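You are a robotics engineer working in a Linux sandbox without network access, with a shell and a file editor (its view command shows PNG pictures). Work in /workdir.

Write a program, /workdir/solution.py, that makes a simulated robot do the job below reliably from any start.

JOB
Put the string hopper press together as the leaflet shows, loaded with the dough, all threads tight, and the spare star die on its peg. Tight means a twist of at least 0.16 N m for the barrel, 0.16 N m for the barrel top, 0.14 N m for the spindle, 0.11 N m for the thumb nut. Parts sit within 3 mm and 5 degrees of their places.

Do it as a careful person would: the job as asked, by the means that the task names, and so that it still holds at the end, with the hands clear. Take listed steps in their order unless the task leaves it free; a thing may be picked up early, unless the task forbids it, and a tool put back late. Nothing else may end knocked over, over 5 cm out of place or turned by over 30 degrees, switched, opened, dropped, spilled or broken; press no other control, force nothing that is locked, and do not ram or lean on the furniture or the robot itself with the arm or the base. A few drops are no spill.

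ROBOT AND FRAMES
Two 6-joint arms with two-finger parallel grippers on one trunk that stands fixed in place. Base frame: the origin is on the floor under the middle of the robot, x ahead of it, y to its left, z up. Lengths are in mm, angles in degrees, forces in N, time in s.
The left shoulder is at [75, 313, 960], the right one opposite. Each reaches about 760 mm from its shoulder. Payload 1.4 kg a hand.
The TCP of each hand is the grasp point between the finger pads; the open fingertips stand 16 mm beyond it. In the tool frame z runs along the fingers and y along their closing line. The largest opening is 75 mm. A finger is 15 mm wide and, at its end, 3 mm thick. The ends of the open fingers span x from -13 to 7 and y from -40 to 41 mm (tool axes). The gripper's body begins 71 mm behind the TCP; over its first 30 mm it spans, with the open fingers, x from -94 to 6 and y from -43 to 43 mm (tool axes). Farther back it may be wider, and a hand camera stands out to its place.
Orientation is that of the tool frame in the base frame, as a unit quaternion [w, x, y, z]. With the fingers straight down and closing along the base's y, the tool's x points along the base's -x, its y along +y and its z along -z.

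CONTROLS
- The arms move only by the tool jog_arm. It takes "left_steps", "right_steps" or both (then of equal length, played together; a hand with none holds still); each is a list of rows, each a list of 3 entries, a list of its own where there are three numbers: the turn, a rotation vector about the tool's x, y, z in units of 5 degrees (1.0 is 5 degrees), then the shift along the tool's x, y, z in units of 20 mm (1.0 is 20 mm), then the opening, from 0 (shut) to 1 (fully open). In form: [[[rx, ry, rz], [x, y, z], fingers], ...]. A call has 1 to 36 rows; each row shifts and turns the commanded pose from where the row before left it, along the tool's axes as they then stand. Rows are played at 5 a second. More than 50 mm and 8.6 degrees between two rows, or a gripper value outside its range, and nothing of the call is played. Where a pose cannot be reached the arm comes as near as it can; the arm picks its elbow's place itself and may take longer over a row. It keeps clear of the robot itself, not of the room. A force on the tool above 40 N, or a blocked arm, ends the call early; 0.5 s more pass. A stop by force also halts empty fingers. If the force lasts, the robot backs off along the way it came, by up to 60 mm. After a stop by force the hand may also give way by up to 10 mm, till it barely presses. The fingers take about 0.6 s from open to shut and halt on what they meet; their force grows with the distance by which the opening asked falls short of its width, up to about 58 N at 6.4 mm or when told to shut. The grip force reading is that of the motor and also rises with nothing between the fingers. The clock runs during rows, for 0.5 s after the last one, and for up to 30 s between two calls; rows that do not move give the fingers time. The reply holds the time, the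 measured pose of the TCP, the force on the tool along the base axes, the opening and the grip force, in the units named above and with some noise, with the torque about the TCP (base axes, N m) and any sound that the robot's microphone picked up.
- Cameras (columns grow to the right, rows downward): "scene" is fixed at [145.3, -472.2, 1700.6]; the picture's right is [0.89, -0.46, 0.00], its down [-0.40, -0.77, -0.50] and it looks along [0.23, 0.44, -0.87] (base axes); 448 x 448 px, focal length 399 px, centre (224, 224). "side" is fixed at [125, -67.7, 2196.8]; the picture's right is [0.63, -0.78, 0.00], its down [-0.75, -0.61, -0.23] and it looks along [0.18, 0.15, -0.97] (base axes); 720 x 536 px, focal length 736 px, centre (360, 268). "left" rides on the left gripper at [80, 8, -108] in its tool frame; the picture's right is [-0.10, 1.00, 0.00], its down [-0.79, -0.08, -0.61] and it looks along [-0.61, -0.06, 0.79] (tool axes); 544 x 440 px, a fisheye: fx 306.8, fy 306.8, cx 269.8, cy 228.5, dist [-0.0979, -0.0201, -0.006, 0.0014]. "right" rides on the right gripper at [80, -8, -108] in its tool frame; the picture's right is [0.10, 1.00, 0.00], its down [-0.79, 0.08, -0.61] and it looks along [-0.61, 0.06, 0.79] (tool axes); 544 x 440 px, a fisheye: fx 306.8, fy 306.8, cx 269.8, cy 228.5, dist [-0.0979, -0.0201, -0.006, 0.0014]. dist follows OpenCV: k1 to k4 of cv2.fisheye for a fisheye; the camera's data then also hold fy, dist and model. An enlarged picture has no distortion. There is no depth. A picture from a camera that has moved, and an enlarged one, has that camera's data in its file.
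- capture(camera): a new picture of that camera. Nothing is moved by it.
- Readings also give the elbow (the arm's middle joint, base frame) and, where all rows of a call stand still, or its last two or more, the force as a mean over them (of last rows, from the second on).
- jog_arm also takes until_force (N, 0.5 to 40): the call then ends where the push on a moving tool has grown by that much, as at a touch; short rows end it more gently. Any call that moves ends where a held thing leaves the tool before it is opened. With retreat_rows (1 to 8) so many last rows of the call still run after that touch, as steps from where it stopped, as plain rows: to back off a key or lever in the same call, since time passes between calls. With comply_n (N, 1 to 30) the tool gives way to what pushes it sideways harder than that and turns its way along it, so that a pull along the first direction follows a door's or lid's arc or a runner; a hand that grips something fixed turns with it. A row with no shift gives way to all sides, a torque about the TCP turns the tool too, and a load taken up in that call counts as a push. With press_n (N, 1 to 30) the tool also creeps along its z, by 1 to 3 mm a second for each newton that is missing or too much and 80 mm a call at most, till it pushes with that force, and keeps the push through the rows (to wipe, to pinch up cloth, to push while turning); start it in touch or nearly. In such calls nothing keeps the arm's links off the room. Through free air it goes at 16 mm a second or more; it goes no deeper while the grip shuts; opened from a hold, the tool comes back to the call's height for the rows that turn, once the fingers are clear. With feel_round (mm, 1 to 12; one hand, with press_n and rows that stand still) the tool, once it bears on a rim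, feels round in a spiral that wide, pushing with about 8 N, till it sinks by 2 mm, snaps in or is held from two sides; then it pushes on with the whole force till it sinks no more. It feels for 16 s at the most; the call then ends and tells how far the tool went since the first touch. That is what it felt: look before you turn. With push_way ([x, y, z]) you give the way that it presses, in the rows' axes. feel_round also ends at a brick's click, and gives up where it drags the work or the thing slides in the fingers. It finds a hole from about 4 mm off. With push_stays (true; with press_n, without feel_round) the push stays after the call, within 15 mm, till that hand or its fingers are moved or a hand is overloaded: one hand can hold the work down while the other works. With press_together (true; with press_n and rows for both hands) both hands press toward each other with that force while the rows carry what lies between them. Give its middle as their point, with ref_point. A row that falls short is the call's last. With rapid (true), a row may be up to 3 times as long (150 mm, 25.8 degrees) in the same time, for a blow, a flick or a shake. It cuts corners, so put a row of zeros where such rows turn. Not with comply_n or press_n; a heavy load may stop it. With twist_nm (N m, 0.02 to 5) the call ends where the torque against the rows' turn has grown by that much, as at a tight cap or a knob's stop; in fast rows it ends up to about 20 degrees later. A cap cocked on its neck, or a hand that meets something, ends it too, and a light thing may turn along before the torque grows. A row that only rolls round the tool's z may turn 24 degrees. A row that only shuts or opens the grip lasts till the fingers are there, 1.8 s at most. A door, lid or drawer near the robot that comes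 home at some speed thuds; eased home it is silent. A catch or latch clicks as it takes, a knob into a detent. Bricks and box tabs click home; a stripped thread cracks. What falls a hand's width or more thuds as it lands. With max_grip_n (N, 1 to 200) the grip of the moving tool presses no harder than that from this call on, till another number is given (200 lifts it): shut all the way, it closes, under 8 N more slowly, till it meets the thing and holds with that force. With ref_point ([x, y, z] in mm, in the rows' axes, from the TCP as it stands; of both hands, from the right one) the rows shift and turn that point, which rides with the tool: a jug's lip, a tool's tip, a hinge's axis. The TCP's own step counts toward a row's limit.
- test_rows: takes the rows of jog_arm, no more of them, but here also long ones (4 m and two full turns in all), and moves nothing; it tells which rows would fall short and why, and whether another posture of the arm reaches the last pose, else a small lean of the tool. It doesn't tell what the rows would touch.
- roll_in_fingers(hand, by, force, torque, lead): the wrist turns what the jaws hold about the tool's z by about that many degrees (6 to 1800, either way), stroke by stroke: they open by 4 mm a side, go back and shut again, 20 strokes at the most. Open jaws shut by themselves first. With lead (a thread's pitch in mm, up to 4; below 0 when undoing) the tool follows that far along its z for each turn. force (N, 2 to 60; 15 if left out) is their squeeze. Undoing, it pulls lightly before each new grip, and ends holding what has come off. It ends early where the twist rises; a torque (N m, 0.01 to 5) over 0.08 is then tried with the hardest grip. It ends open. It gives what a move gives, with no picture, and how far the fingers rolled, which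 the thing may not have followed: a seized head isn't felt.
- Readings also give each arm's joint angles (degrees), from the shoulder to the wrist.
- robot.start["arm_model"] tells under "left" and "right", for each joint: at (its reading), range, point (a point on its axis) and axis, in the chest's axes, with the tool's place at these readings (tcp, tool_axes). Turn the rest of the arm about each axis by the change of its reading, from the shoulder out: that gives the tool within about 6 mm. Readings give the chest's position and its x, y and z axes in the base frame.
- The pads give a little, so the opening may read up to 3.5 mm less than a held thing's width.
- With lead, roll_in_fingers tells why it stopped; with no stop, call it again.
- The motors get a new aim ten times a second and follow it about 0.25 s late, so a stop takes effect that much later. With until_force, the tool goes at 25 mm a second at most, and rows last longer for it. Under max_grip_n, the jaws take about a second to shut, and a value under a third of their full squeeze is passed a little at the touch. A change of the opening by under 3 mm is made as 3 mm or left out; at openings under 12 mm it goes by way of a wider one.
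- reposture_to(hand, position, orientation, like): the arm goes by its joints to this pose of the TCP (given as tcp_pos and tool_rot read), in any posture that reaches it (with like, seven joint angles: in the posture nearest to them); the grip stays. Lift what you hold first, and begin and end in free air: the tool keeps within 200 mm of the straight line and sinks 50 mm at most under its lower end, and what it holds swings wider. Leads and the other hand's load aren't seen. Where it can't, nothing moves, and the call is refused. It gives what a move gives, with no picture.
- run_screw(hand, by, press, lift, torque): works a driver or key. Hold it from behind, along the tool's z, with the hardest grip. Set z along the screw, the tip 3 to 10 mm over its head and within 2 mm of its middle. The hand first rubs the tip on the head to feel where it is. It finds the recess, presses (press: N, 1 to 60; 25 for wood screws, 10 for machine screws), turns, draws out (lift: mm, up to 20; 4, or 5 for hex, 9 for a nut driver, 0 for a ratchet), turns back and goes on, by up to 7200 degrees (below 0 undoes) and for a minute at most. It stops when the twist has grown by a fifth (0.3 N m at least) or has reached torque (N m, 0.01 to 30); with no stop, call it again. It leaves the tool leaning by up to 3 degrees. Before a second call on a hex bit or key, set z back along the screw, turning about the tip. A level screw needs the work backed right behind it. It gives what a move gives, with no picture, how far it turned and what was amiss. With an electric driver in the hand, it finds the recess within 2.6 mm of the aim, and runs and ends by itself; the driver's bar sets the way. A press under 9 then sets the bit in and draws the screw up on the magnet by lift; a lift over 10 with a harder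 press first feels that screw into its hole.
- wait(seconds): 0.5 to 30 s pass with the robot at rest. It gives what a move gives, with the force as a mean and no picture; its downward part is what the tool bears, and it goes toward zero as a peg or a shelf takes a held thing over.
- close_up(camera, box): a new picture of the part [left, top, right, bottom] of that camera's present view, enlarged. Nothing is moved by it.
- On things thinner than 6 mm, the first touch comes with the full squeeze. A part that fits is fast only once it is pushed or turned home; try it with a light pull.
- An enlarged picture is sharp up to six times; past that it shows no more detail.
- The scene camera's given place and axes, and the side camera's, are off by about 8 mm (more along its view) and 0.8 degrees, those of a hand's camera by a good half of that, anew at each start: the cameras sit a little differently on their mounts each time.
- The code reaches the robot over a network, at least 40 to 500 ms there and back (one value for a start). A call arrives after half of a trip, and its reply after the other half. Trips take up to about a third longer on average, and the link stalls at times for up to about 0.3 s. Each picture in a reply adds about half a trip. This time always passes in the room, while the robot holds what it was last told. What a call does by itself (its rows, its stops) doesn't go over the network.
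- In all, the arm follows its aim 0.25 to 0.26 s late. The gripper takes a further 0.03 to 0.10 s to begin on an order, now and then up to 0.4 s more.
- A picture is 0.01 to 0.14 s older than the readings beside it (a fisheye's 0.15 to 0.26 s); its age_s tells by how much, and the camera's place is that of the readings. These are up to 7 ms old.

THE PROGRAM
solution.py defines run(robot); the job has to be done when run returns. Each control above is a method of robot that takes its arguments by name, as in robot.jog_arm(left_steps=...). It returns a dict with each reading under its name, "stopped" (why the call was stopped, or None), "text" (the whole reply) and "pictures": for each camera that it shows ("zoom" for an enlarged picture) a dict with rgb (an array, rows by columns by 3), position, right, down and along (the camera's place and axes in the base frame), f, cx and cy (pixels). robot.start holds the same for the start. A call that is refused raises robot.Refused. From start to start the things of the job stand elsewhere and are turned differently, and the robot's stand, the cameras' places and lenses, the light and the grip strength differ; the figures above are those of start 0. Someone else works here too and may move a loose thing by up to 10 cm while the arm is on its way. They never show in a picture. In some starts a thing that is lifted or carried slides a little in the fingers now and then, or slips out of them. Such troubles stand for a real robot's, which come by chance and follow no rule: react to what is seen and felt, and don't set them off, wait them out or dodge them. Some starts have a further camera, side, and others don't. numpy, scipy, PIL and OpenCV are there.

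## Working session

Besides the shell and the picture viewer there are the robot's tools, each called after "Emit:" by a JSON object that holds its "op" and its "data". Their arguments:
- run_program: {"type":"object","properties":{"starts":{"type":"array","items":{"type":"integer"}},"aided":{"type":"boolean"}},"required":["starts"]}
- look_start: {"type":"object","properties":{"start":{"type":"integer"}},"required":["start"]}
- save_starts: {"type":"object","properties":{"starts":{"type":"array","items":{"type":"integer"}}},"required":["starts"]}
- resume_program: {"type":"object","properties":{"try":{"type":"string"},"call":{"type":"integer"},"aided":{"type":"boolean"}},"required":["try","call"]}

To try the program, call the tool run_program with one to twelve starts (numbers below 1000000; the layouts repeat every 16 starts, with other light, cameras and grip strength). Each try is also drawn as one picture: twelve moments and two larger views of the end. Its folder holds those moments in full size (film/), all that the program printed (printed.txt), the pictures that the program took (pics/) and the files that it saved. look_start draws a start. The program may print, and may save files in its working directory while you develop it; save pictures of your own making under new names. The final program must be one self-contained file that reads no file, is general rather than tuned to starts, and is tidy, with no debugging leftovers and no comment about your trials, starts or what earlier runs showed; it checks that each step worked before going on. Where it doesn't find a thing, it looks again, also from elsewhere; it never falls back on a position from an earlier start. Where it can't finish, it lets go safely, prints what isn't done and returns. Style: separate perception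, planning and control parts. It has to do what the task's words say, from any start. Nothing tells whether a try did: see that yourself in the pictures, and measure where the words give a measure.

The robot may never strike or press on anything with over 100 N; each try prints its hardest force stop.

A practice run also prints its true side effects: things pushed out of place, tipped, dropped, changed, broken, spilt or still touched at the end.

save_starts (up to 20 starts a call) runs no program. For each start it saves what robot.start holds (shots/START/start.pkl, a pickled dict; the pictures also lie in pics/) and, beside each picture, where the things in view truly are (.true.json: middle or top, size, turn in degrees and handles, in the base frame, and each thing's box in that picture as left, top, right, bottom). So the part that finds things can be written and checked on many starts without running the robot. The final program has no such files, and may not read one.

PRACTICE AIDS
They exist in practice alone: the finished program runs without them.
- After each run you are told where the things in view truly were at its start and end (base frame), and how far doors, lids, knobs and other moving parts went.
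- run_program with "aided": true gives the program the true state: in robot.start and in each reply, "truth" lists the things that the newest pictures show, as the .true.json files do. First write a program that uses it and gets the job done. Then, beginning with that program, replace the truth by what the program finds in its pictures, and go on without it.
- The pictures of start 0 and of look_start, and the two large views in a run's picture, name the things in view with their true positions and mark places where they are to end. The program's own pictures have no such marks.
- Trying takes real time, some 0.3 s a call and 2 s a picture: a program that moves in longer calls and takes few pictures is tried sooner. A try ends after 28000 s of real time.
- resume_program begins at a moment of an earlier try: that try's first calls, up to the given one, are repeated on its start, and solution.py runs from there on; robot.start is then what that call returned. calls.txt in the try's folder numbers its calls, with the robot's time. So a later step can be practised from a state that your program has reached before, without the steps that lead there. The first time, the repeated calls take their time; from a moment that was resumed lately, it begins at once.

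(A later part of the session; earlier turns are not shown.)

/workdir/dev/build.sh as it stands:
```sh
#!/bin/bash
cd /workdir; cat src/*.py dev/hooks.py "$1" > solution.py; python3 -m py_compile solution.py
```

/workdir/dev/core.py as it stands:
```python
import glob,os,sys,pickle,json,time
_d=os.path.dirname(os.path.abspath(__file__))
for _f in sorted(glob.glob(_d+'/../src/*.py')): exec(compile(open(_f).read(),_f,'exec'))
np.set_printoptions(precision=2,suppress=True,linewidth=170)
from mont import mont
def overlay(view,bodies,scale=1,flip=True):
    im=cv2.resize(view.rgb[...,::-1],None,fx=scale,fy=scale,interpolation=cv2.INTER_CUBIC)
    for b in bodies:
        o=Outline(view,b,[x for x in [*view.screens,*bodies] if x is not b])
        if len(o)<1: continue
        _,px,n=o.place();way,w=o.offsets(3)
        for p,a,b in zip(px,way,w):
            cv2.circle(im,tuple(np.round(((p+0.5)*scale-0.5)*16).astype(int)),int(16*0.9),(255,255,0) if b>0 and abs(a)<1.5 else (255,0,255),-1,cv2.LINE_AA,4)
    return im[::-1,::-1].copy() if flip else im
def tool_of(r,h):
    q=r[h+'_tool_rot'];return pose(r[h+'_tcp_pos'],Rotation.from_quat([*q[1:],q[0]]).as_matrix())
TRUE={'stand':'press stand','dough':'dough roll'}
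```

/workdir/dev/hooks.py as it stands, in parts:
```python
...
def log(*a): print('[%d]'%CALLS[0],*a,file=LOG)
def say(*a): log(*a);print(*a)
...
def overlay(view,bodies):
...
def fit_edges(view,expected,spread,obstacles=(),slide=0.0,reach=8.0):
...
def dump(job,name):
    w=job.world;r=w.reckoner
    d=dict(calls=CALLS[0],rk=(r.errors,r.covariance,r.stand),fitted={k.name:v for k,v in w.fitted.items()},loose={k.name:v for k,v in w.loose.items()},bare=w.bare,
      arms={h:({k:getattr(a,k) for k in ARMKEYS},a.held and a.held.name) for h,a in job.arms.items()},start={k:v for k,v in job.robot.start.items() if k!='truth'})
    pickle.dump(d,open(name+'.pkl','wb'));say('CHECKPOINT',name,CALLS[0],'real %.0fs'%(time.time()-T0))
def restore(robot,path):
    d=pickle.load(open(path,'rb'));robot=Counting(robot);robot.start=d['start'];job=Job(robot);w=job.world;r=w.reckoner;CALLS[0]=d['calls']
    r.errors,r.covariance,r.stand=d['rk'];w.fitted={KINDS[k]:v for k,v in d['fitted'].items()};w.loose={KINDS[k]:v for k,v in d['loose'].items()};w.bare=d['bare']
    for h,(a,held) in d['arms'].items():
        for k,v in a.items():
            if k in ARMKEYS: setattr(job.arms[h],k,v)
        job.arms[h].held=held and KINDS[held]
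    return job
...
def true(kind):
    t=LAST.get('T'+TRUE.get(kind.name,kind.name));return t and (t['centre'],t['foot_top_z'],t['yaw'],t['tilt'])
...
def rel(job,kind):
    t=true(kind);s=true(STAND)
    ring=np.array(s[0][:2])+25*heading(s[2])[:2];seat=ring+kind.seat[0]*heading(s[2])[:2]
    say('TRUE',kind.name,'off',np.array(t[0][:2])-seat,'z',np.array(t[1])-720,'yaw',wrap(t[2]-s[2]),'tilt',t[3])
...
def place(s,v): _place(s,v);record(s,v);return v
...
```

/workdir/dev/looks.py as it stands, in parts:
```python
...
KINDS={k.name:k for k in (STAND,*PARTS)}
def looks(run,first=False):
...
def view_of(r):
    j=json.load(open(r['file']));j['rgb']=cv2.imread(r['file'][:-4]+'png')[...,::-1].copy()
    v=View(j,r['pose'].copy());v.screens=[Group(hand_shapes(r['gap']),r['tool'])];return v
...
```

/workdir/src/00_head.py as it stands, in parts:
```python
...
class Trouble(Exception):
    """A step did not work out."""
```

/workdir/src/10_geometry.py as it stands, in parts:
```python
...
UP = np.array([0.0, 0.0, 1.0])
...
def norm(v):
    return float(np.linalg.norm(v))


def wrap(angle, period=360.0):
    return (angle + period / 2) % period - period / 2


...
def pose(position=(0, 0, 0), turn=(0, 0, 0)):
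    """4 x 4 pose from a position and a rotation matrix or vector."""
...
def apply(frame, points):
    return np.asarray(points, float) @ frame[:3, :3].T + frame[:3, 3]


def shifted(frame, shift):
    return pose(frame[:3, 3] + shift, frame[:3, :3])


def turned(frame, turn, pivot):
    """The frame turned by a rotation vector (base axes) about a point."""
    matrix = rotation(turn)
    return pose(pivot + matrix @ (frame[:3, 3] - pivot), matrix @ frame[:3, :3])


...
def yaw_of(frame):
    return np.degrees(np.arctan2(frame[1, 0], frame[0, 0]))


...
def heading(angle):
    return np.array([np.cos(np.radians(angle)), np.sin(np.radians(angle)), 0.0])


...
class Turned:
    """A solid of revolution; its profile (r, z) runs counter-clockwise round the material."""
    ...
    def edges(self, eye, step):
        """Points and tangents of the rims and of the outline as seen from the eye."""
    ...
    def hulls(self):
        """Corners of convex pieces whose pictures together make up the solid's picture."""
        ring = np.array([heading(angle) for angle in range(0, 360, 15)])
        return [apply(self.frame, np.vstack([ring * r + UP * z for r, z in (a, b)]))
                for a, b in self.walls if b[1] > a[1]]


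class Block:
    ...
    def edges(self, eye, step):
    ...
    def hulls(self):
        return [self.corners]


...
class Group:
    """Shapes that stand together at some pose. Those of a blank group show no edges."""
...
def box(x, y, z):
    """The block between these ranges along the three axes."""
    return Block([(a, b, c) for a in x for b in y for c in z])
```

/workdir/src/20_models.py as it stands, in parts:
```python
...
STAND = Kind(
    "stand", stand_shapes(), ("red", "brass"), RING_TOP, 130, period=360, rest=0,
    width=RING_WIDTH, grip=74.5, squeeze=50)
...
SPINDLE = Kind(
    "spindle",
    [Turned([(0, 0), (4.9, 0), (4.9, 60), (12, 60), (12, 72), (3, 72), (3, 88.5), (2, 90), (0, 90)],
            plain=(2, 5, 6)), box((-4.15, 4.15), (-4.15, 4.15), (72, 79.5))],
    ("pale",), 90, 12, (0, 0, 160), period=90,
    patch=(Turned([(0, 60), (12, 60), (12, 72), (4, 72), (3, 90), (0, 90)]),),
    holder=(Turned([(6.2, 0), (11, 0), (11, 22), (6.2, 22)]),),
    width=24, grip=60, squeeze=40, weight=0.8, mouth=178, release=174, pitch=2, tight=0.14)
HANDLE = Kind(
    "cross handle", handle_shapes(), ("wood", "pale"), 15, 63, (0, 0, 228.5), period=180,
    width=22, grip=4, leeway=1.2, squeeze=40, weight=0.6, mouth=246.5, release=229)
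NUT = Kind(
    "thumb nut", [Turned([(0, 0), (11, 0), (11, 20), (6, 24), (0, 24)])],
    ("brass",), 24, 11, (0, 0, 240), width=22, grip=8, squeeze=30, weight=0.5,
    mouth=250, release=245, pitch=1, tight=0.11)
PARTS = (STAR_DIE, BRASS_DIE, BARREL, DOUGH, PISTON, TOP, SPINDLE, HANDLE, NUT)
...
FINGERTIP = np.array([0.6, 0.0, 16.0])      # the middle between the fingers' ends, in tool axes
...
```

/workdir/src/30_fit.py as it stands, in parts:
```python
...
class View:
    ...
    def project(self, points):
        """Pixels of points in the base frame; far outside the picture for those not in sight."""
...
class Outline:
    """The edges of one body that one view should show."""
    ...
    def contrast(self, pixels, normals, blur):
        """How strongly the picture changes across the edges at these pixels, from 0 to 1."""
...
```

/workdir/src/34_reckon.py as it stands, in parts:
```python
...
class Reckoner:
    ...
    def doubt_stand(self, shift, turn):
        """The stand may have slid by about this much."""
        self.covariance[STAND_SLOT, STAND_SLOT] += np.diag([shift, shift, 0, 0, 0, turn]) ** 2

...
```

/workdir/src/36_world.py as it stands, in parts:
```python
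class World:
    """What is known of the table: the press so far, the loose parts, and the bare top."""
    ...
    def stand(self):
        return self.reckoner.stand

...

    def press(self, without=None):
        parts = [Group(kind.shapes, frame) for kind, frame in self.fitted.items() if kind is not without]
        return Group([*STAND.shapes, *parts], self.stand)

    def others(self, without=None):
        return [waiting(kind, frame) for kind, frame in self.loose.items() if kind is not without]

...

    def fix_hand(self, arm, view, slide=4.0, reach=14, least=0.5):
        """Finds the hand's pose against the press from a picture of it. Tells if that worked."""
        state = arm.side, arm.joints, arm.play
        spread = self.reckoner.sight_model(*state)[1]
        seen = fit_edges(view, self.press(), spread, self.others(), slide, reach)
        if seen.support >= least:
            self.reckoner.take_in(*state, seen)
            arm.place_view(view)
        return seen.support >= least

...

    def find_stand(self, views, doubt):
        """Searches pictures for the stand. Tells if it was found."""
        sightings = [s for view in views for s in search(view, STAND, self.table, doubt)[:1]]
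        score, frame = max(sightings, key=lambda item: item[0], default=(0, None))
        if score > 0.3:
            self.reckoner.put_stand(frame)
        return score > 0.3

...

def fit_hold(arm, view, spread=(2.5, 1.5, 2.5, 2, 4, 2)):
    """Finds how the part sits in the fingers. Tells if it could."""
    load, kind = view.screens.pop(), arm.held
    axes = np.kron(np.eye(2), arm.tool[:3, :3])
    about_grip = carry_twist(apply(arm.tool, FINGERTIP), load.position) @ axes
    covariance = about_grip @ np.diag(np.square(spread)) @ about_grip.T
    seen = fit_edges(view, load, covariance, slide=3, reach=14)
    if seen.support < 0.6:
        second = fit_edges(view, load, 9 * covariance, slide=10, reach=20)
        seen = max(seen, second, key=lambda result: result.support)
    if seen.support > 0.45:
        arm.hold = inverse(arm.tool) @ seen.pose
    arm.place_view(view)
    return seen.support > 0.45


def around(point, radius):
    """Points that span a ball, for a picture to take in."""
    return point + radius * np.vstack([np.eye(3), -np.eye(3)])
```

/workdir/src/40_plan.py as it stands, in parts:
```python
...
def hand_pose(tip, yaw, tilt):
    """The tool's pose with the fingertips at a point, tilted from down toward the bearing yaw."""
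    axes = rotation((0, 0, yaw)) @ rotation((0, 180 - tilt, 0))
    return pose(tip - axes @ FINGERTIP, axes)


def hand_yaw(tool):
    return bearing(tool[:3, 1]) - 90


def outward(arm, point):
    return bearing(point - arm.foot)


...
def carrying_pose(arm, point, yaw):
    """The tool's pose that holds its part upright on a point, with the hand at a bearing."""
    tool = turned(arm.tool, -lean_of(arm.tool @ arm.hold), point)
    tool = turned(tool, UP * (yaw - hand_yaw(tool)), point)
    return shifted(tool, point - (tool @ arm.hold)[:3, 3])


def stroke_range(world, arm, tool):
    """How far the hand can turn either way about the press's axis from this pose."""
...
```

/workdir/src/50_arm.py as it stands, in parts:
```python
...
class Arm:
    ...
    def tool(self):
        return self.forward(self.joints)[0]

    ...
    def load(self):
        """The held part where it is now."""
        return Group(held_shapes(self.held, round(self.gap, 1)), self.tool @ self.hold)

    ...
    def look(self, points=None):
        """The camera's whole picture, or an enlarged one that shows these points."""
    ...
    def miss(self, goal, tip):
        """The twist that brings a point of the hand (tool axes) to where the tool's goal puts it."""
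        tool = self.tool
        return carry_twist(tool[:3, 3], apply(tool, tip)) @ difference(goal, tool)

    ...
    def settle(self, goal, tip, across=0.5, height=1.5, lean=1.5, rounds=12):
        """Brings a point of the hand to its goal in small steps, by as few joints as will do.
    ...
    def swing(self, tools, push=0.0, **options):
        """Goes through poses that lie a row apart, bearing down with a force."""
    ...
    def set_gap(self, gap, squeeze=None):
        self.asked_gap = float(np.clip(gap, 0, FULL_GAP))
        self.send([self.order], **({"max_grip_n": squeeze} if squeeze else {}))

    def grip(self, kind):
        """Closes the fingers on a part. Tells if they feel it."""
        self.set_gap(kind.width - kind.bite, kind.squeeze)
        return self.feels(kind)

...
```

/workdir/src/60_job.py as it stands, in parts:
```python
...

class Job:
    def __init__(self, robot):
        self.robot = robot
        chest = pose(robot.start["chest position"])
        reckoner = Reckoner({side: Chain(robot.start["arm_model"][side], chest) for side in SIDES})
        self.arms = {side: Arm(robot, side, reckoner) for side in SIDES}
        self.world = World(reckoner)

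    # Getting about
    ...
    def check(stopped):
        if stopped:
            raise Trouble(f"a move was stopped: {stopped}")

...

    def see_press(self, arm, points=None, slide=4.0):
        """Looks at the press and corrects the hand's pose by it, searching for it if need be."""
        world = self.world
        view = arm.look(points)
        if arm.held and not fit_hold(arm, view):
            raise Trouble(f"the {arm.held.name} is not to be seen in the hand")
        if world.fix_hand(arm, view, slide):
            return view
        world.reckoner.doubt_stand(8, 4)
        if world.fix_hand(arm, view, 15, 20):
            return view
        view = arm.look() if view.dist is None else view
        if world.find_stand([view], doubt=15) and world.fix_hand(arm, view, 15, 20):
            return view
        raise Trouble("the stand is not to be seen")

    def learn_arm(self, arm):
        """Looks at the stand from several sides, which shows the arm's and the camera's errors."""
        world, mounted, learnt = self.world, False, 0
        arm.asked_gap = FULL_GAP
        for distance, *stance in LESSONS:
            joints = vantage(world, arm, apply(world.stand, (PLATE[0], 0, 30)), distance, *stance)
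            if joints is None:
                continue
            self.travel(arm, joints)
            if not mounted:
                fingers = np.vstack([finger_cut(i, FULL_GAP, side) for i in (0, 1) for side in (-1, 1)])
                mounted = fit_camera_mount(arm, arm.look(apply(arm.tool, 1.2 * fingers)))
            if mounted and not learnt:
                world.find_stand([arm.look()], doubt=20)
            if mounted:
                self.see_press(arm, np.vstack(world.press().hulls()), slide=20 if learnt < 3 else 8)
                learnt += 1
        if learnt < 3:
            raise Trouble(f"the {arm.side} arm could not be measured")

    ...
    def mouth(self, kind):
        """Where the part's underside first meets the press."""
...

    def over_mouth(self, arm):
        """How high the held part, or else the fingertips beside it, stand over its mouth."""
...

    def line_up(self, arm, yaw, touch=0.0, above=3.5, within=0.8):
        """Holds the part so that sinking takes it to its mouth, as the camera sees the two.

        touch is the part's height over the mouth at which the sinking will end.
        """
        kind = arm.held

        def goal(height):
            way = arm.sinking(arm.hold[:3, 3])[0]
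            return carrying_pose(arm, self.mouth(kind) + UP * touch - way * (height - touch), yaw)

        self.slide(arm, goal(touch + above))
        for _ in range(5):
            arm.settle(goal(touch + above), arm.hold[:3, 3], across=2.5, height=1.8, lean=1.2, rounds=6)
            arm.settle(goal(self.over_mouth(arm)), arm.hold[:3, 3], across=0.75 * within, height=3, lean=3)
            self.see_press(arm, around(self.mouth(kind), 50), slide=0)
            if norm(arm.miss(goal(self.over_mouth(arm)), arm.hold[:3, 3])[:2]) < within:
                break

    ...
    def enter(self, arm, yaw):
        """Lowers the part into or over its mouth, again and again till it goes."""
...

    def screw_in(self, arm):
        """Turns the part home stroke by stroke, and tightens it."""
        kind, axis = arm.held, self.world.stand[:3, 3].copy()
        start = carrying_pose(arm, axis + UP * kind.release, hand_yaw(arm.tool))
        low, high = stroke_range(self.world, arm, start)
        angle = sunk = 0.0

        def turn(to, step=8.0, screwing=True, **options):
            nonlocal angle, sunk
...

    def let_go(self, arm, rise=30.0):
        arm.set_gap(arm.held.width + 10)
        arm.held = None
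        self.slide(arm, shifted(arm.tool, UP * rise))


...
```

View /tmp/m.jpg

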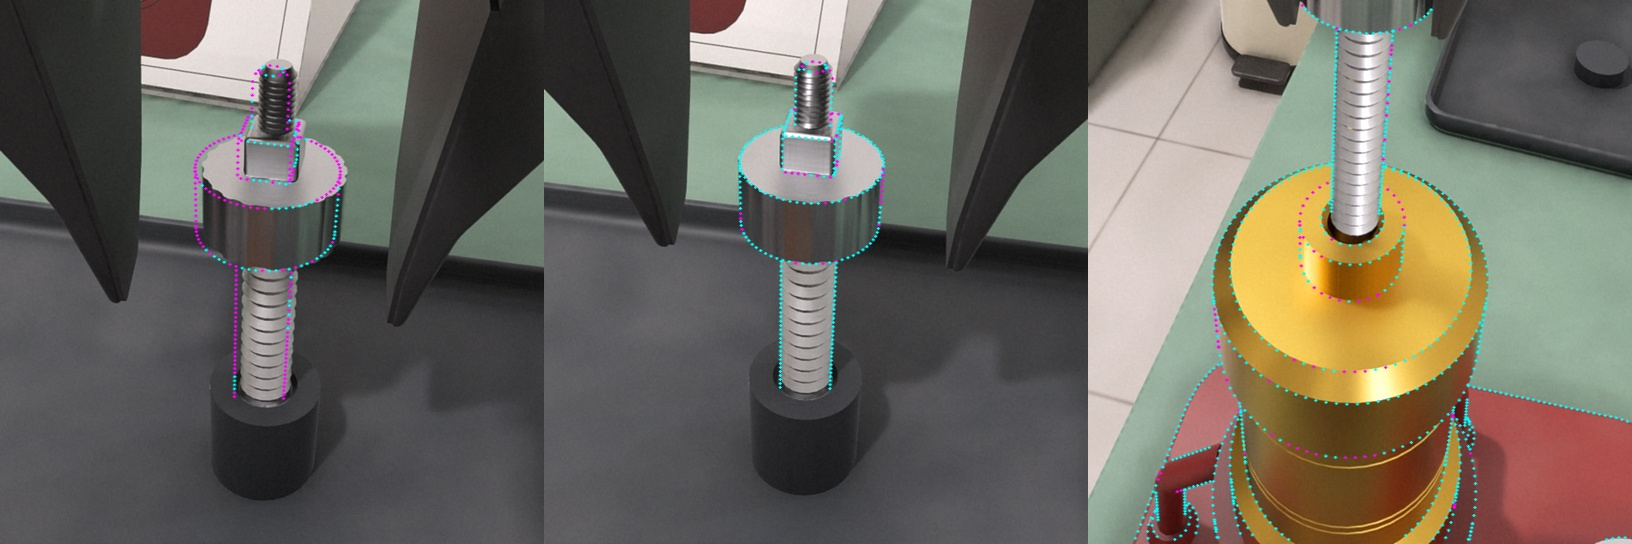

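```bash
cd /workdir && python3 - <<'E'
p='src/20_models.py';s=open(p).read()
a=s.index('    [Turned([(0, 0), (4.9, 0)');b=s.index('    ("pale",), 90, 12')
s=s[:a]+'''    [Turned([(0, 0), (3.7, 0), (4.95, 1.3), (4.95, 60), (12, 60), (12, 72), (2.9, 72), (2.9, 88.7),
             (1.85, 90), (0, 90)], plain=(1, 3, 6, 7)),
     box((-4.22, 4.22), (-4.22, 4.22), (72, 79.2))],
'''+s[b:]
open(p,'w').write(s)

p='src/36_world.py';s=open(p).read()
a=s.index('    def press(');b=s.index('    def others(')
s=s[:a]+'''    def press(self, without=None, doubted=None):
        """The press as it stands. A doubted part hides what is behind it, but shows no edges."""
        return Group([*STAND.shapes, *(Group(kind.shapes, frame, blank=kind is doubted)
                                       for kind, frame in self.fitted.items()
                                       if kind is not without)], self.stand)

'''+s[b:]
s=s.replace('''def fix_hand(self, arm, view, slide=4.0, reach=14, least=0.5):''','''def fix_hand(self, arm, view, doubted=None, slide=4.0, reach=14, least=0.5):''')
s=s.replace("fit_edges(view, self.press(), spread,","fit_edges(view, self.press(doubted=doubted), spread,")
s=s.replace('''    def find_stand(''','''    def fix_height(self, view, kind):
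        """Finds how far down its thread a part has come. Tells if it stands on the axis."""
        body = Group(kind.shapes, self.stand @ self.fitted[kind])
        seen = fit_edges(view, body, (0.3, 0.3, 3, 0.3, 0.3, 0.01), [self.press(kind)], reach=14)
        if seen.support > 0.55:
            self.fitted[kind][2, 3] = seen.pose[2, 3] - self.table
        return seen.support > 0.55

    def find_stand(''')
s=s.replace('''def fit_hold(arm, view, spread=''','''def fit_hold(arm, view, obstacles=(), spread=''')
s=s.replace("fit_edges(view, load, covariance, slide=3, reach=14)","fit_edges(view, load, covariance, obstacles, slide=3, reach=14)")
s=s.replace("fit_edges(view, load, 9 * covariance, slide=10, reach=20)","fit_edges(view, load, 9 * covariance, obstacles, slide=10, reach=20)")
open(p,'w').write(s)

p='src/60_job.py';s=open(p).read()
a=s.index('    def see_press(');b=s.index('    def learn_arm(')
s=s[:a]+'''    def see_press(self, arm, points, doubted=None, slide=4.0):
        """Looks at the press and corrects the hand's pose by it, searching for it if need be."""
        world = self.world
        view = arm.look(np.vstack([points, *(arm.load().hulls() if arm.held else ())]))
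        if arm.held and not fit_hold(arm, view, [world.press()]):
            raise Trouble(f"the {arm.held.name} is not to be seen in the hand")
        if world.fix_hand(arm, view, doubted, slide):
            return view
        world.reckoner.doubt_stand(8, 4)
        if world.fix_hand(arm, view, doubted, 15, 20):
            return view
        view = arm.look() if view.dist is None else view
        if world.find_stand([view], doubt=15) and world.fix_hand(arm, view, doubted, 15, 20):
            return view
        raise Trouble("the stand is not to be seen")

'''+s[b:]
s=s.replace('''            if norm(arm.miss(goal(self.over_mouth(arm)), arm.hold[:3, 3])[:2]) < within:
                break''','''            height = self.over_mouth(arm)
            if height < touch or norm(arm.miss(goal(height), arm.hold[:3, 3])[:2]) < within:
                break''')
s=s.replace("above=3.5","above=4.0")
a=s.index('    def screw_in(');b=s.index('    def let_go(')
s=s[:a]+'''    def turn(self, arm, aim, angle, pitch=0.0, step=8.0, **options):
        """Turns the hand about the press's axis, from the pose it aims at, along a thread.

        Returns the new aim, and whether it was stopped.
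        """
        def screwed(by):
            return shifted(turned(aim, UP * by, self.world.stand[:3, 3]), UP * by * pitch / 360)

        angles = np.linspace(0, angle, 2 + int(abs(angle) / step))
        stopped = arm.swing([screwed(by) for by in angles], SCREW_PUSH if pitch else 0, **options)
        if stopped:
            angle = angle / 2 + wrap(hand_yaw(arm.tool) - hand_yaw(aim) - angle / 2)
        return screwed(angle), stopped

    def grip_anew(self, arm, kind, aim, angle, look):
        """Lets go of a part on its thread, turns back by an angle and grips it again."""
        world = self.world
        arm.set_gap(kind.width + 14)
        aim, stopped = self.turn(arm, aim, angle)
        self.check(stopped)
        if look:
            view = self.see_press(arm, around(apply(arm.tool, FINGERTIP) - UP * 20, 60), kind)
            if not world.fix_height(view, kind):
                raise Trouble(f"the {kind.name} is not on its thread")
        tip = apply(world.stand @ world.fitted[kind], UP * kind.grip)
        aim = hand_pose(tip, hand_yaw(aim), hand_tilt(aim))
        arm.settle(aim, FINGERTIP, across=2.5, height=3, lean=3, rounds=3)
        if not arm.grip(kind):
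            raise Trouble(f"the fingers did not close on the {kind.name}")
        return aim

    def tighten(self, arm, kind, aim):
        """Turns on in small steps till the twist is well over what is asked. Tells if it is."""
        twists = [0.0]
        for _ in range(int(-stroke_range(self.world, arm, aim)[0] / 2)):
            aim, stopped = self.turn(arm, aim, -2, kind.pitch)
            twists.append(arm.twist)
            if np.mean(twists[-2:]) > 1.5 * kind.tight + 0.08:
                return self.turn(arm, aim, 1.5, kind.pitch)[0], True
        return aim, False

    def screw_in(self, arm):
        """Turns the held part home stroke by stroke, and tightens it."""
        world, kind = self.world, arm.held
        world.fitted[kind] = pose(UP * kind.release)
        aim = carrying_pose(arm, apply(world.stand, UP * kind.release), hand_yaw(arm.tool))
        arm.held, snug = None, False
        for stroke in range(60):
            start = aim
            if snug:
                aim, tight = self.tighten(arm, kind, aim)
                if tight:
                    arm.held = kind
                    return
            else:
                aim, snug = self.turn(arm, aim, stroke_range(world, arm, aim)[0], kind.pitch, twist_nm=0.12)
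            world.fitted[kind][2, 3] += (aim[:3, 3] - start[:3, 3])[2]
            low, high = stroke_range(world, arm, aim)
            back = (low + high) / 2 + 10 if snug else high
            aim = self.grip_anew(arm, kind, aim, back, look=snug or stroke % 4 == 0)
        raise Trouble(f"the {kind.name} does not get tight")

'''+s[b:]
s=s.replace("class Job:","SCREW_PUSH = 2.0\n\n\nclass Job:")
open(p,'w').write(s)
p='src/40_plan.py';s=open(p).read()
s=s.replace('''def outward(''','''def hand_tilt(tool):
    return np.degrees(np.arctan2(tool[:3, 2] @ heading(hand_yaw(tool)), -tool[2, 2]))


def outward(''')
open(p,'w').write(s)
E
cat >> dev/hooks.py <<'E'
def watch(name):
    f=getattr(Job,name)
    def g(s,arm,kind,*a,**k):
        r=f(s,arm,kind,*a,**k);t=true(kind)
        log('WATCH',name,kind.name,'est z %.1f'%s.world.fitted[kind][2,3],'true',t and (t[1][0]-720,t[2],t[3]),'stand',true(STAND))
        return r
    setattr(Job,name,g)
watch('grip_anew');watch('tighten')
E
cat > dev/x9.py <<'E'
@guarded
def run(robot):
    job=restore(robot,'/workdir/runs/032_start0/sp_over.pkl');w=job.world
    k=SPINDLE;a=job.arms['right'];yaw=99.2
    job.see_press(a,around(job.mouth(k),50));rel(job,k);say(job.over_mouth(a))
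    job.enter(a,yaw);say(k.name,'entered',a.load().position-job.mouth(k));rel(job,k)
    dump(job,'sp_in')
    job.screw_in(a)
    dump(job,'sp_tight')
    job.let_go(a);v=job.see_press(a,around(apply(w.stand,UP*220),50),k);say(w.fix_height(v,k),w.fitted[k][2,3]);rel(job,k)
    dump(job,'spindle')
E
dev/build.sh dev/x9.py
```

```text
(no output)
```

Emit:
{"op": "resume_program", "data": {"try": "032_start0", "call": 342, "aided": true}}

```text
start 0: the program ran to its end; ended at 901 s after 94 calls; force stops 0; side effects: none; picture: runs/033_start0/film.png
truly, at the start (base frame, mm): press stand middle [520.0, 114.0, 761.0], turned 172.0 degrees; brass die middle [444.0, 320.0, 735.0], turned -93.0 degrees; star die middle [449.0, 424.0, 735.0], turned -93.0 degrees; dough roll middle [569.0, 418.0, 751.0], turned -93.0 degrees; piston middle [403.0, -112.0, 736.0], turned -83.0 degrees; cross handle middle [483.0, -152.0, 731.0], turned -83.0 degrees; barrel middle [556.0, -93.0, 765.0], turned -83.0 degrees; barrel top middle [590.0, 335.0, 742.0], turned -64.0 degrees; spindle middle [569.0, -197.0, 769.0], turned -83.0 degrees; thumb nut middle [416.0, -216.0, 736.0], turned -83.0 degrees; yellow t-shirt middle [532.0, 700.0, 742.0], its own corners (two of the hem, then the upper outer ends) [[481.0, 676.0, 723.0], [536.0, 706.0, 722.0], [565.0, 638.0, 721.0], [488.0, 815.0, 721.0]], the middle of its top edge [578.0, 735.0, 722.0], 22% lying open; parts tray middle [512.0, 376.0, 727.0], turned -93.0 degrees; parts tray middle [484.0, -162.0, 733.0], turned -83.0 degrees
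truly, at the end (base frame, mm): press stand middle [396.0, 54.0, 761.0], turned -178.0 degrees; star die middle [460.0, 56.0, 741.0], turned -136.0 degrees; cross handle middle [483.0, -152.0, 731.0], turned -83.0 degrees; barrel middle [371.0, 53.0, 831.0], turned -22.0 degrees; barrel top middle [371.0, 53.0, 880.0], turned -27.0 degrees; spindle middle [371.0, 53.0, 927.0], turned 6.0 degrees; thumb nut middle [416.0, -216.0, 736.0], turned -83.0 degrees; parts tray middle [512.0, 376.0, 727.0], turned -93.0 degrees; parts tray middle [484.0, -162.0, 733.0], turned -83.0 degrees; yellow t-shirt middle [532.0, 700.0, 742.0], its own corners (two of the hem, then the upper outer ends) [[481.0, 676.0, 723.0], [536.0, 706.0, 722.0], [565.0, 638.0, 721.0], [488.0, 815.0, 721.0]], the middle of its top edge [578.0, 735.0, 722.0], 22% lying open
TRUE spindle off [ 0.98 -3.13] z [194. 285.] yaw -178.0 tilt 2
16.030443585755393
spindle entered [-0.73  2.72 -4.91]
TRUE spindle off [ 0.98 -0.13] z [174. 264.] yaw -178.0 tilt 0
CHECKPOINT sp_in 363 real 36s
CHECKPOINT sp_tight 433 real 268s
True 161.47200220080754
TRUE spindle off [-0.02 -0.13] z [162. 252.] yaw -176.0 tilt 0
CHECKPOINT spindle 436 real 272s
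```

```bash
cd /workdir && grep -v "fit fit_hold\|settle<line" runs/033_start0/dev.log | cut -c1-175 | sed 's/stopped in row/s.i.r./' | awk 'NR<40 || NR>85'
```

```text
[343] fit fix_hand sup 0.96 d [ 0.04 -0.07  0.12 -0.04 -0.02 -0.  ] sd [0.06 0.1  0.18 0.05 0.03 0.06]
[343] TRUE spindle off [ 0.98 -3.13] z [194. 285.] yaw -178.0 tilt 2
[343] 16.030443585755393
[344] r follow<slide t677 tip [365.7  51.7 956.5] lag [-0.   -1.73  0.87 -0.93 -0.43 -0.53] gap 22.9 38.6 f [7.6 7.3 2.9] m [-0.1, 0.04, -0.06]
[355] fit fix_hand sup 0.94 d [ 0.51 -0.94  0.11 -0.17  0.02 -0.13] sd [0.1  0.17 0.2  0.04 0.04 0.1 ]
[361] fit fix_hand sup 0.94 d [-0.1  -0.35  0.01  0.    0.05 -0.01] sd [0.1  0.15 0.19 0.04 0.04 0.09]
[362] r sink<enter t697 tip [364.9  52.3 951.1] lag [-0.08  0.57 -0.28 -0.04 -0.07 -0.04] gap 22.9 38.3 f [1.1 1.7 2.1] m [0.04, -0.13, -0.04]
[363] fit fix_hand sup 0.94 d [ 0.35 -0.37 -0.02 -0.05 -0.01 -0.03] sd [0.1  0.15 0.17 0.04 0.04 0.08]
[363] spindle entered [-0.73  2.72 -4.91]
[363] TRUE spindle off [ 0.98 -0.13] z [174. 264.] yaw -178.0 tilt 0
[363] CHECKPOINT sp_in 363 real 36s
[364] r swing<turn t704 tip [363.9  53.1 950.4] lag [ 0.21  1.26 -0.26  0.86  0.65  0.26] gap 22.9 37.8 f [-6.8 -9.3 -3. ] m [0.12, -0.05, 0.11]
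[365] r set_gap<grip_anew t706 tip [364.8  53.2 950.8] lag [0.31 1.15 0.02 0.81 0.73 0.37] gap 37.8 0.0 f [2.2 2.5 1.6] m [-0.01, 0.02, 0.01]
[366] r swing<turn t710 tip [362.6  53.2 950.9] lag [-0.3   0.98 -1.1   0.8  -0.33 -0.27] gap 37.8 0.0 f [-8.9 -7.6 -4.2] m [-0.02, -0.05, -0.06]
[367] fit fix_hand sup 0.92 d [ 0.13 -0.77  0.08 -0.19 -0.03 -0.05] sd [0.22 0.29 0.2  0.08 0.07 0.22]
[367] fit fix_height sup 0.91 d [-0.02  0.09 -0.8  -0.08 -0.09 -0.  ] sd [0.12 0.24 0.27 0.21 0.11 0.01]
[368] r set_gap<grip t713 tip [364.2  54.1 951.6] lag [-0.22  0.43  0.01  0.33 -0.31 -0.2 ] gap 22.9 38.1 f [-1.9 -1.2  0.2] m [-0.08, -0.08, 0.0]
[368] WATCH grip_anew spindle est z 172.6 true (173.0, -108.0, 0) stand ([396.0, 54.0, 761.0], [720.0, 802.0], -178.0, 0)
[369] r swing<turn t720 tip [365.5  52.7 950. ] lag [ 0.16  1.55 -0.86  1.3   0.75  0.32] gap 22.7 38.1 f [-5.7 -8.2 -0.2] m [-0.14, 0.11, 0.06]
[370] r set_gap<grip_anew t722 tip [366.2  52.6 951. ] lag [ 0.22  1.59 -0.7   1.3   0.75  0.52] gap 37.6 0.1 f [2.4 3.1 1.9] m [-0.04, 0.03, 0.03]
[371] r swing<turn t727 tip [362.2  55.  950.9] lag [-0.27  1.28 -1.68  1.33 -0.3  -0.63] gap 37.6 0.1 f [-4.7 -3.3 -1.8] m [-0.03, -0.02, -0.04]
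[372] r settle<grip_anew t728 tip [365.   53.2 950.6] lag [-0.04  0.07 -0.13  0.2   0.17  0.02] gap 37.6 0.1 f [8.  9.4 4.3] m [0.02, 0.06, -0.05]
[373] r set_gap<grip t730 tip [364.4  53.6 950.4] lag [-0.13  0.12 -0.27  0.31  0.15 -0.08] gap 22.7 38.8 f [3.8 4.2 3.2] m [-0.04, 0.08, 0.0]
[373] WATCH grip_anew spindle est z 171.9 true (172.0, 130.0, 0) stand ([396.0, 54.0, 761.0], [720.0, 802.0], -178.0, 0)
[374] r swing<turn t736 tip [364.5  53.3 948.7] lag [0.04 0.7  0.55 0.21 0.7  0.25] gap 22.7 39.0 f [-6.4 -8.4 -0.1] m [0.2, -0.07, 0.11]
[375] r set_gap<grip_anew t738 tip [365.   53.  949.2] lag [0.11 0.63 0.78 0.05 0.7  0.21] gap 37.6 0.0 f [0.1 0.1 0.2] m [0.01, 0.0, 0.02]
[376] r swing<turn t743 tip [362.4  54.9 950.9] lag [-0.43  0.41  0.05  0.03 -0.6  -0.56] gap 37.6 0.0 f [-7.3 -5.5 -3.3] m [-0.01, -0.05, -0.06]
[377] r settle<grip_anew t744 tip [363.9  54.2 951.3] lag [-0.21 -0.02  0.18  0.02  0.19 -0.16] gap 37.6 0.0 f [7.5 7.4 4.7] m [0.01, 0.15, -0.07]
[378] r set_gap<grip t746 tip [364.3  53.2 950.6] lag [-0.05  0.02 -0.08  0.08  0.31 -0.16] gap 22.7 34.8 f [-0.8 -0.3  0.3] m [0.01, -0.05, -0.01]
[378] WATCH grip_anew spindle est z 171.3 true (171.0, 9.0, 0) stand ([396.0, 54.0, 761.0], [720.0, 802.0], -178.0, 0)
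[379] r swing<turn t752 tip [364.1  53.6 949.3] lag [-0.03  1.32 -0.28  0.83  0.55  0.46] gap 22.7 35.0 f [-6.4 -8.5 -0.1] m [0.09, -0.06, 0.05]
[380] r set_gap<grip_anew t754 tip [364.6  53.3 949.8] lag [ 0.05  1.25 -0.05  0.67  0.55  0.42] gap 37.6 0.0 f [ 0.1  0.4 -0.1] m [-0.02, -0.03, 0.0]
[381] r swing<turn t759 tip [362.9  54.2 949.5] lag [-0.33  0.28  0.11 -0.04 -0.5  -0.65] gap 37.6 0.0 f [-8.2 -7.2 -4.1] m [-0.01, -0.05, -0.01]
[382] r set_gap<grip t761 tip [364.   55.  949.6] lag [-0.3   0.16  0.33  0.01 -0.42 -0.13] gap 22.5 34.9 f [-3.8 -3.  -0.3] m [-0.04, -0.04, 0.0]
[382] WATCH grip_anew spindle est z 170.6 true (170.0, -112.0, 0) stand ([396.0, 54.0, 761.0], [720.0, 802.0], -178.0, 0)
[383] r swing<turn t769 tip [366.2  53.3 948.3] lag [ 0.05  1.15 -0.07  0.89  0.29  0.14] gap 22.5 35.1 f [-4.3 -6.8 -0.1] m [0.12, 0.0, 0.08]
[384] r set_gap<grip_anew t771 tip [367.3  52.3 949. ] lag [0.22 1.12 0.13 0.76 0.32 0.31] gap 38.5 0.1 f [-0.1  0.2 -0.1] m [0.0, -0.01, -0.03]
[385] r swing<turn t775 tip [362.6  55.7 948.6] lag [-0.36 -0.08  0.76 -0.31 -0.39 -0.69] gap 38.5 0.1 f [-8.9 -7.9 -5. ] m [0.03, -0.06, -0.09]
[386] fit fix_hand sup 0.93 d [-0.25 -0.64  0.08 -0.14  0.06 -0.02] sd [0.22 0.25 0.2  0.07 0.07 0.2 ]
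[423] r swing<turn t884 tip [364.7  52.8 940.6] lag [-0.06 -0.13 -0.16  0.14 -0.13 -0.04] gap 37.6 0.0 f [-2.9 -2.6 -2.2] m [0.04, -0.02, -0.01]
[424] fit fix_hand sup 0.92 d [ 0.06  0.06  0.56  0.01 -0.   -0.03] sd [0.13 0.16 0.18 0.04 0.04 0.1 ]
[424] fit fix_height sup 0.92 d [ 0.03  0.02 -1.04 -0.07  0.05  0.  ] sd [0.14 0.24 0.24 0.19 0.13 0.01]
[425] r set_gap<grip t886 tip [365.  53. 940.] lag [-0.07 -0.13 -0.2   0.29 -0.14  0.11] gap 22.7 34.4 f [-0.5 -0.4  0.7] m [0.05, -0.08, -0.01]
[425] WATCH grip_anew spindle est z 161.7 true (162.0, 18.0, 0) stand ([396.0, 54.0, 761.0], [720.0, 802.0], -178.0, 0)
[426] r swing<turn t888 tip [364.9  52.8 939.8] lag [0.   0.31 0.58 0.35 0.54 1.38] gap 22.7 34.5 f [4.4 3.1 4.1] m [-0.03, -0.02, 0.23]
[427] r swing<turn t889 tip [365.   53.  939.7] lag [0.05 0.32 0.55 0.45 0.84 2.08] gap 22.7 34.0 f [-0.2 -0.4  1. ] m [-0.05, -0.06, 0.22]
[428] r swing<turn t890 tip [365.1  52.9 939.8] lag [0.05 0.33 0.55 0.46 0.74 1.86] gap 22.7 34.3 f [ 0.5 -0.4  1.3] m [-0.05, -0.07, 0.24]
[429] r swing<turn t892 tip [365.2  52.8 939.8] lag [0.11 0.26 0.7  0.33 0.88 2.07] gap 22.7 34.0 f [ 0.4 -0.4  1. ] m [-0.06, -0.08, 0.28]
[430] r swing<turn t893 tip [364.9  53.1 939.9] lag [0.06 0.46 0.36 0.65 0.93 2.35] gap 22.7 34.7 f [ 0.7 -0.2  1.6] m [-0.06, -0.02, 0.28]
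[431] r swing<turn t894 tip [365.2  52.9 939.8] lag [0.09 0.36 0.54 0.5  0.94 2.46] gap 22.7 34.2 f [-1.3 -2.2 -0.2] m [0.0, -0.13, 0.29]
[432] r swing<turn t895 tip [365.2  52.8 939.9] lag [0.08 0.38 0.54 0.53 0.85 2.29] gap 22.7 34.4 f [-1.7 -2.8  0. ] m [0.04, -0.06, 0.31]
[433] r swing<turn t897 tip [365.1  52.7 940. ] lag [-0.03  0.59  0.16  0.75 -0.15  0.32] gap 22.7 33.6 f [5.  5.8 5.3] m [-0.12, 0.07, 0.06]
[433] WATCH tighten spindle est z 161.7 true (162.0, 6.0, 0) stand ([396.0, 54.0, 761.0], [720.0, 802.0], -178.0, 0)
[433] CHECKPOINT sp_tight 433 real 268s
[434] r set_gap<let_go t899 tip [365.4  52.4 940.3] lag [-0.02  0.51  0.37  0.58 -0.25  0.35] gap 33.7 0.0 f [ 0.  -0.1 -0.2] m [0.01, -0.01, -0.01]
[435] r follow<slide t901 tip [365.1  52.4 970. ] lag [-0.03  0.79 -0.82  0.59  0.03  0.22] gap 33.7 0.0 f [-6.5 -7.5 -4. ] m [0.07, -0.05, -0.03]
[436] fit fix_hand sup 0.92 d [ 0.25 -1.    0.12 -0.16  0.02 -0.13] sd [0.16 0.31 0.22 0.09 0.04 0.15]
[436] fit fix_height sup 0.89 d [ 0.07  0.   -0.24 -0.13  0.04 -0.  ] sd [0.17 0.2  0.25 0.15 0.13 0.01]
[436] True 161.47200220080754
[436] TRUE spindle off [-0.02 -0.13] z [162. 252.] yaw -176.0 tilt 0
[436] CHECKPOINT spindle 436 real 272s
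```

```bash
cd /workdir && grep "WATCH\|TEXT" runs/033_start0/dev.log | cut -c1-135; grep -n "^\[\(419\|42[012]\|34[4-9]\|35[0-9]\|36[0-3]\)\]" runs/033_start0/dev.log | cut -c1-180
```

```text
[368] WATCH grip_anew spindle est z 172.6 true (173.0, -108.0, 0) stand ([396.0, 54.0, 761.0], [720.0, 802.0], -178.0, 0)
[373] WATCH grip_anew spindle est z 171.9 true (172.0, 130.0, 0) stand ([396.0, 54.0, 761.0], [720.0, 802.0], -178.0, 0)
[378] WATCH grip_anew spindle est z 171.3 true (171.0, 9.0, 0) stand ([396.0, 54.0, 761.0], [720.0, 802.0], -178.0, 0)
[382] WATCH grip_anew spindle est z 170.6 true (170.0, -112.0, 0) stand ([396.0, 54.0, 761.0], [720.0, 802.0], -178.0, 0)
[388] WATCH grip_anew spindle est z 168.7 true (169.0, 127.0, 0) stand ([396.0, 54.0, 761.0], [720.0, 802.0], -178.0, 0)
[393] WATCH grip_anew spindle est z 168.0 true (168.0, 2.0, 0) stand ([396.0, 54.0, 761.0], [720.0, 802.0], -178.0, 0)
[398] WATCH grip_anew spindle est z 167.2 true (167.0, -125.0, 0) stand ([396.0, 54.0, 761.0], [720.0, 802.0], -178.0, 0)
[403] WATCH grip_anew spindle est z 166.5 true (166.0, 105.0, 0) stand ([396.0, 54.0, 761.0], [720.0, 802.0], -178.0, 0)
[410] WATCH grip_anew spindle est z 164.5 true (164.0, -25.0, 0) stand ([396.0, 54.0, 761.0], [720.0, 802.0], -178.0, 0)
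[415] WATCH grip_anew spindle est z 163.8 true (163.0, -154.0, 0) stand ([396.0, 54.0, 761.0], [720.0, 802.0], -178.0, 0)
[420] WATCH grip_anew spindle est z 163.1 true (162.0, 77.0, 0) stand ([396.0, 54.0, 761.0], [720.0, 802.0], -178.0, 0)
[421] TEXT jog_arm stopped in row 8 (right hand): the torque grew by the amount asked; the commanded pose is now the measured one ['sto
[425] WATCH grip_anew spindle est z 161.7 true (162.0, 18.0, 0) stand ([396.0, 54.0, 761.0], [720.0, 802.0], -178.0, 0)
[433] WATCH tighten spindle est z 161.7 true (162.0, 6.0, 0) stand ([396.0, 54.0, 761.0], [720.0, 802.0], -178.0, 0)
5:[344] r follow<slide t677 tip [365.7  51.7 956.5] lag [-0.   -1.73  0.87 -0.93 -0.43 -0.53] gap 22.9 38.6 f [7.6 7.3 2.9] m [-0.1, 0.04, -0.06]
6:[345] r settle<line_up t678 tip [365.7  51.6 956.6] lag [ 0.01 -1.23 -0.16 -0.17 -0.08  0.01] gap 22.9 38.3 f [5.6 5.1 2.8] m [-0.02, 0.04, -0.03]
7:[346] r settle<line_up t679 tip [365.7  51.5 956.6] lag [ 0.02 -1.36 -0.2  -0.16 -0.08  0.02] gap 22.9 38.6 f [ 5.3  4.5 -0.1] m [-0.02, 0.03, -0.02]
8:[347] r settle<line_up t680 tip [366.1  51.7 960. ] lag [ 0.   -1.18 -0.06 -0.16 -0.18 -0.06] gap 22.9 38.3 f [6.1 5.  2.6] m [-0.02, 0.03, -0.01]
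9:[348] r settle<line_up t681 tip [364.9  51.1 958.5] lag [-0.03 -0.08 -0.81  0.07 -0.41 -0.01] gap 22.9 38.4 f [-2.6 -1.8 -2.7] m [0.02, 0.0, 0.0]
10:[349] r settle<line_up t682 tip [367.   52.7 960. ] lag [ 0.05 -0.34 -0.08 -0.72 -0.03  0.08] gap 22.9 38.7 f [-2.3 -1.9 -3.1] m [-0.02, 0.06, 0.0]
11:[350] r settle<line_up t683 tip [364.8  51.2 959.6] lag [ 0.01 -0.36 -0.07 -0.13 -0.42  0.11] gap 22.9 38.5 f [-1.  -0.1 -1.1] m [-0.04, -0.01, -0.01]
12:[351] r settle<line_up t684 tip [365.4  50.9 959.5] lag [ 0.1  -0.25 -0.3  -0.5  -0.05  0.1 ] gap 22.9 39.0 f [-2.9 -1.9 -2.7] m [-0.02, -0.05, 0.05]
13:[352] r settle<line_up t685 tip [366.3  53.1 962.5] lag [ 0.01 -0.28  0.37 -0.69 -0.46  0.01] gap 22.9 38.3 f [-4.2 -4.6 -3.9] m [0.02, -0.04, 0.02]
14:[353] r settle<line_up t686 tip [365.3  51.3 962.2] lag [ 0.06 -0.14  0.12  0.2  -0.1   0.03] gap 22.9 38.4 f [ 0.8  1.5 -0.2] m [-0.04, -0.06, 0.01]
15:[354] r settle<line_up t687 tip [365.4  51.6 962.1] lag [ 0.04 -0.23  0.24 -0.63 -0.1   0.01] gap 22.9 38.2 f [-0.4 -0.3 -1.1] m [0.0, 0.0, -0.01]
16:[355] fit fit_hold sup 0.93 d [ 0.05 -0.03 -0.05 -0.03 -0.04  0.29] sd [0.12 0.36 0.43 0.26 0.09 1.06]
17:[355] fit fix_hand sup 0.94 d [ 0.51 -0.94  0.11 -0.17  0.02 -0.13] sd [0.1  0.17 0.2  0.04 0.04 0.1 ]
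18:[356] r settle<line_up t689 tip [366.   51.  961.5] lag [ 0.12  0.42 -0.16 -0.1   0.27  0.13] gap 22.9 38.4 f [6.1 6.5 3.1] m [-0.07, 0.09, -0.04]
19:[357] r settle<line_up t690 tip [364.6  51.2 962.1] lag [-0.1  -0.39  0.22 -0.62 -0.46 -0.08] gap 22.9 38.2 f [-0.9 -1.9 -2.7] m [0.01, -0.02, 0.0]
20:[358] r settle<line_up t691 tip [365.5  50.5 962. ] lag [ 0.01 -0.26 -0.03 -0.51  0.21  0.02] gap 22.9 38.7 f [-3.4 -3.1 -3.7] m [0.0, 0.04, -0.03]
21:[359] r settle<line_up t692 tip [364.9  52.4 962.6] lag [-0.02 -0.47  0.42 -0.8  -0.09  0.  ] gap 22.9 38.6 f [-2.7 -1.8 -0.9] m [-0.09, 0.04, 0.0]
22:[360] r settle<line_up t693 tip [365.4  51.4 962.2] lag [-0.02 -0.3   0.07  0.03  0.18 -0.04] gap 22.9 38.6 f [2.1 2.7 1.9] m [0.03, 0.03, -0.01]
23:[361] fit fit_hold sup 0.92 d [ 0.02 -0.04  0.05  0.01 -0.02  0.22] sd [0.13 0.37 0.44 0.26 0.09 1.05]
24:[361] fit fix_hand sup 0.94 d [-0.1  -0.35  0.01  0.    0.05 -0.01] sd [0.1  0.15 0.19 0.04 0.04 0.09]
25:[362] r sink<enter t697 tip [364.9  52.3 951.1] lag [-0.08  0.57 -0.28 -0.04 -0.07 -0.04] gap 22.9 38.3 f [1.1 1.7 2.1] m [0.04, -0.13, -0.04]
26:[363] fit fit_hold sup 0.90 d [ 0.74  2.45  0.25  2.12 -0.64 -0.64] sd [0.13 0.37 0.42 0.24 0.1  1.04]
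27:[363] fit fix_hand sup 0.94 d [ 0.35 -0.37 -0.02 -0.05 -0.01 -0.03] sd [0.1  0.15 0.17 0.04 0.04 0.08]
28:[363] spindle entered [-0.73  2.72 -4.91]
29:[363] TRUE spindle off [ 0.98 -0.13] z [174. 264.] yaw -178.0 tilt 0
30:[363] CHECKPOINT sp_in 363 real 36s
99:[419] r settle<grip_anew t876 tip [363.4  54.6 940.8] lag [-0.17  0.05 -0.04  0.48  0.49 -0.19] gap 38.0 0.0 f [-3.8 -4.4 -2.9] m [0.05, -0.01, 0.05]
100:[420] r set_gap<grip t878 tip [363.4  54.3 940.7] lag [-0.15 -0.05  0.13  0.28  0.47 -0.15] gap 22.9 34.9 f [-5.  -4.7 -0.2] m [0.16, -0.18, -0.06]
101:[420] WATCH grip_anew spindle est z 163.1 true (162.0, 77.0, 0) stand ([396.0, 54.0, 761.0], [720.0, 802.0], -178.0, 0)
102:[421] TEXT jog_arm stopped in row 8 (right hand): the torque grew by the amount asked; the commanded pose is now the measured one ['stopped in row 8 (right hand): the torque gr
103:[421] r swing<turn t881 tip [365.2  53.3 940.8] lag [  2.14   8.83 -13.81  17.59  20.69  74.19] gap 22.7 34.4 f [-0.3  0.5 -0.3] m [0.0, -0.04, -0.11]
104:[422] r set_gap<grip_anew t883 tip [365.5  52.8 940.7] lag [ 0.02 -0.02  0.01 -0.04 -0.1   0.04] gap 37.6 0.0 f [ 0.2 -0.1 -0.3] m [0.02, 0.02, -0.09]
```

```bash
cd /workdir && python3 - <<'E'
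p='src/20_models.py';s=open(p).read()
s=s.replace('("pale",), 90, 12, (0, 0, 160)','("pale",), 90, 12, (0, 0, 162)').replace("release=174, pitch=2","release=174, pitch=3")
s=s.replace("(0, 0, 228.5), period=180","(0, 0, 230.5), period=180").replace("width=22, grip=4, leeway=1.2, squeeze=40, weight=0.6, mouth=246.5, release=229","width=22, grip=6, leeway=1.2, squeeze=40, weight=0.6, mouth=248.5, release=232")
s=s.replace("(0, 0, 240), width=22","(0, 0, 242), width=22").replace("mouth=250, release=245","mouth=252, release=248")
open(p,'w').write(s)
p='src/36_world.py';s=open(p).read()
s=s.replace('''    def find_stand(''','''    def fix_square(self, view):
        """Finds how the spindle's square is turned. Tells if it could."""
        frame, square = self.stand @ self.fitted[SPINDLE], SPINDLE.shapes[1:]
        frame = fit_edges(view, Group(SPINDLE.shapes[:1], frame), (1, 1, 1, 0.3, 0.3, 0.01),
                          [Group(square, frame)]).pose
        yaws, scores = np.arange(0, 90, 2), []
        for yaw in yaws:
            outline = Outline(view, Group(square, frame @ pose(turn=UP * yaw)),
                              [Group(SPINDLE.shapes[:1], frame), *view.screens], spacing=2)
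            scores.append(outline.contrast(*outline.place()[1:], 1.4).mean() if len(outline) else 0)
        self.fitted[SPINDLE] = self.fitted[SPINDLE] @ pose(turn=UP * yaws[np.argmax(scores)])
        return scores

    def find_stand(''')
open(p,'w').write(s)
E
cat > dev/s6.py <<'E'
from looks import *
R=looks('033_start0');ims=[]
for n,r in R.items():
    if 'spindle' not in r['fitted']: continue
    class K: stand=r['stand'];table=r['stand'][2,3]
    w=World(K);w.fitted={KINDS[k]:x.copy() for k,x in r['fitted'].items()};v=view_of(r)
    w.fix_height(v,SPINDLE);sc=np.array(w.fix_square(v))
    print(n,wrap(yaw_of(w.stand@w.fitted[SPINDLE])-r['truth']['spindle']['yaw'],90),sc.max().round(2),np.median(sc).round(2),r['truth']['spindle']['yaw'],hand_yaw(r['tool']).round())
    im=overlay(v,[Group(SPINDLE.shapes,w.stand@w.fitted[SPINDLE])]);c=543-v.project(apply(w.stand@w.fitted[SPINDLE],UP*76))[0].astype(int)
    ims.append(cv2.resize(cv2.copyMakeBorder(im,100,100,100,100,0)[c[1]:c[1]+200,c[0]:c[0]+200],(400,400)))
cv2.imwrite('/tmp/m.jpg',np.hstack(ims))
E
cd dev && python3 s6.py
```

```text
367 6.614853887078766 0.66 0.48 -108.0 -250.0
386 1.6175298006543244 0.61 0.35 127.0 -251.0
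407 -2.382051902761887 0.62 0.41 -25.0 -246.0
424 4.597520036618903 0.68 0.49 18.0 58.0
436 0.5647813776291741 0.5 0.29 6.0 46.0
```

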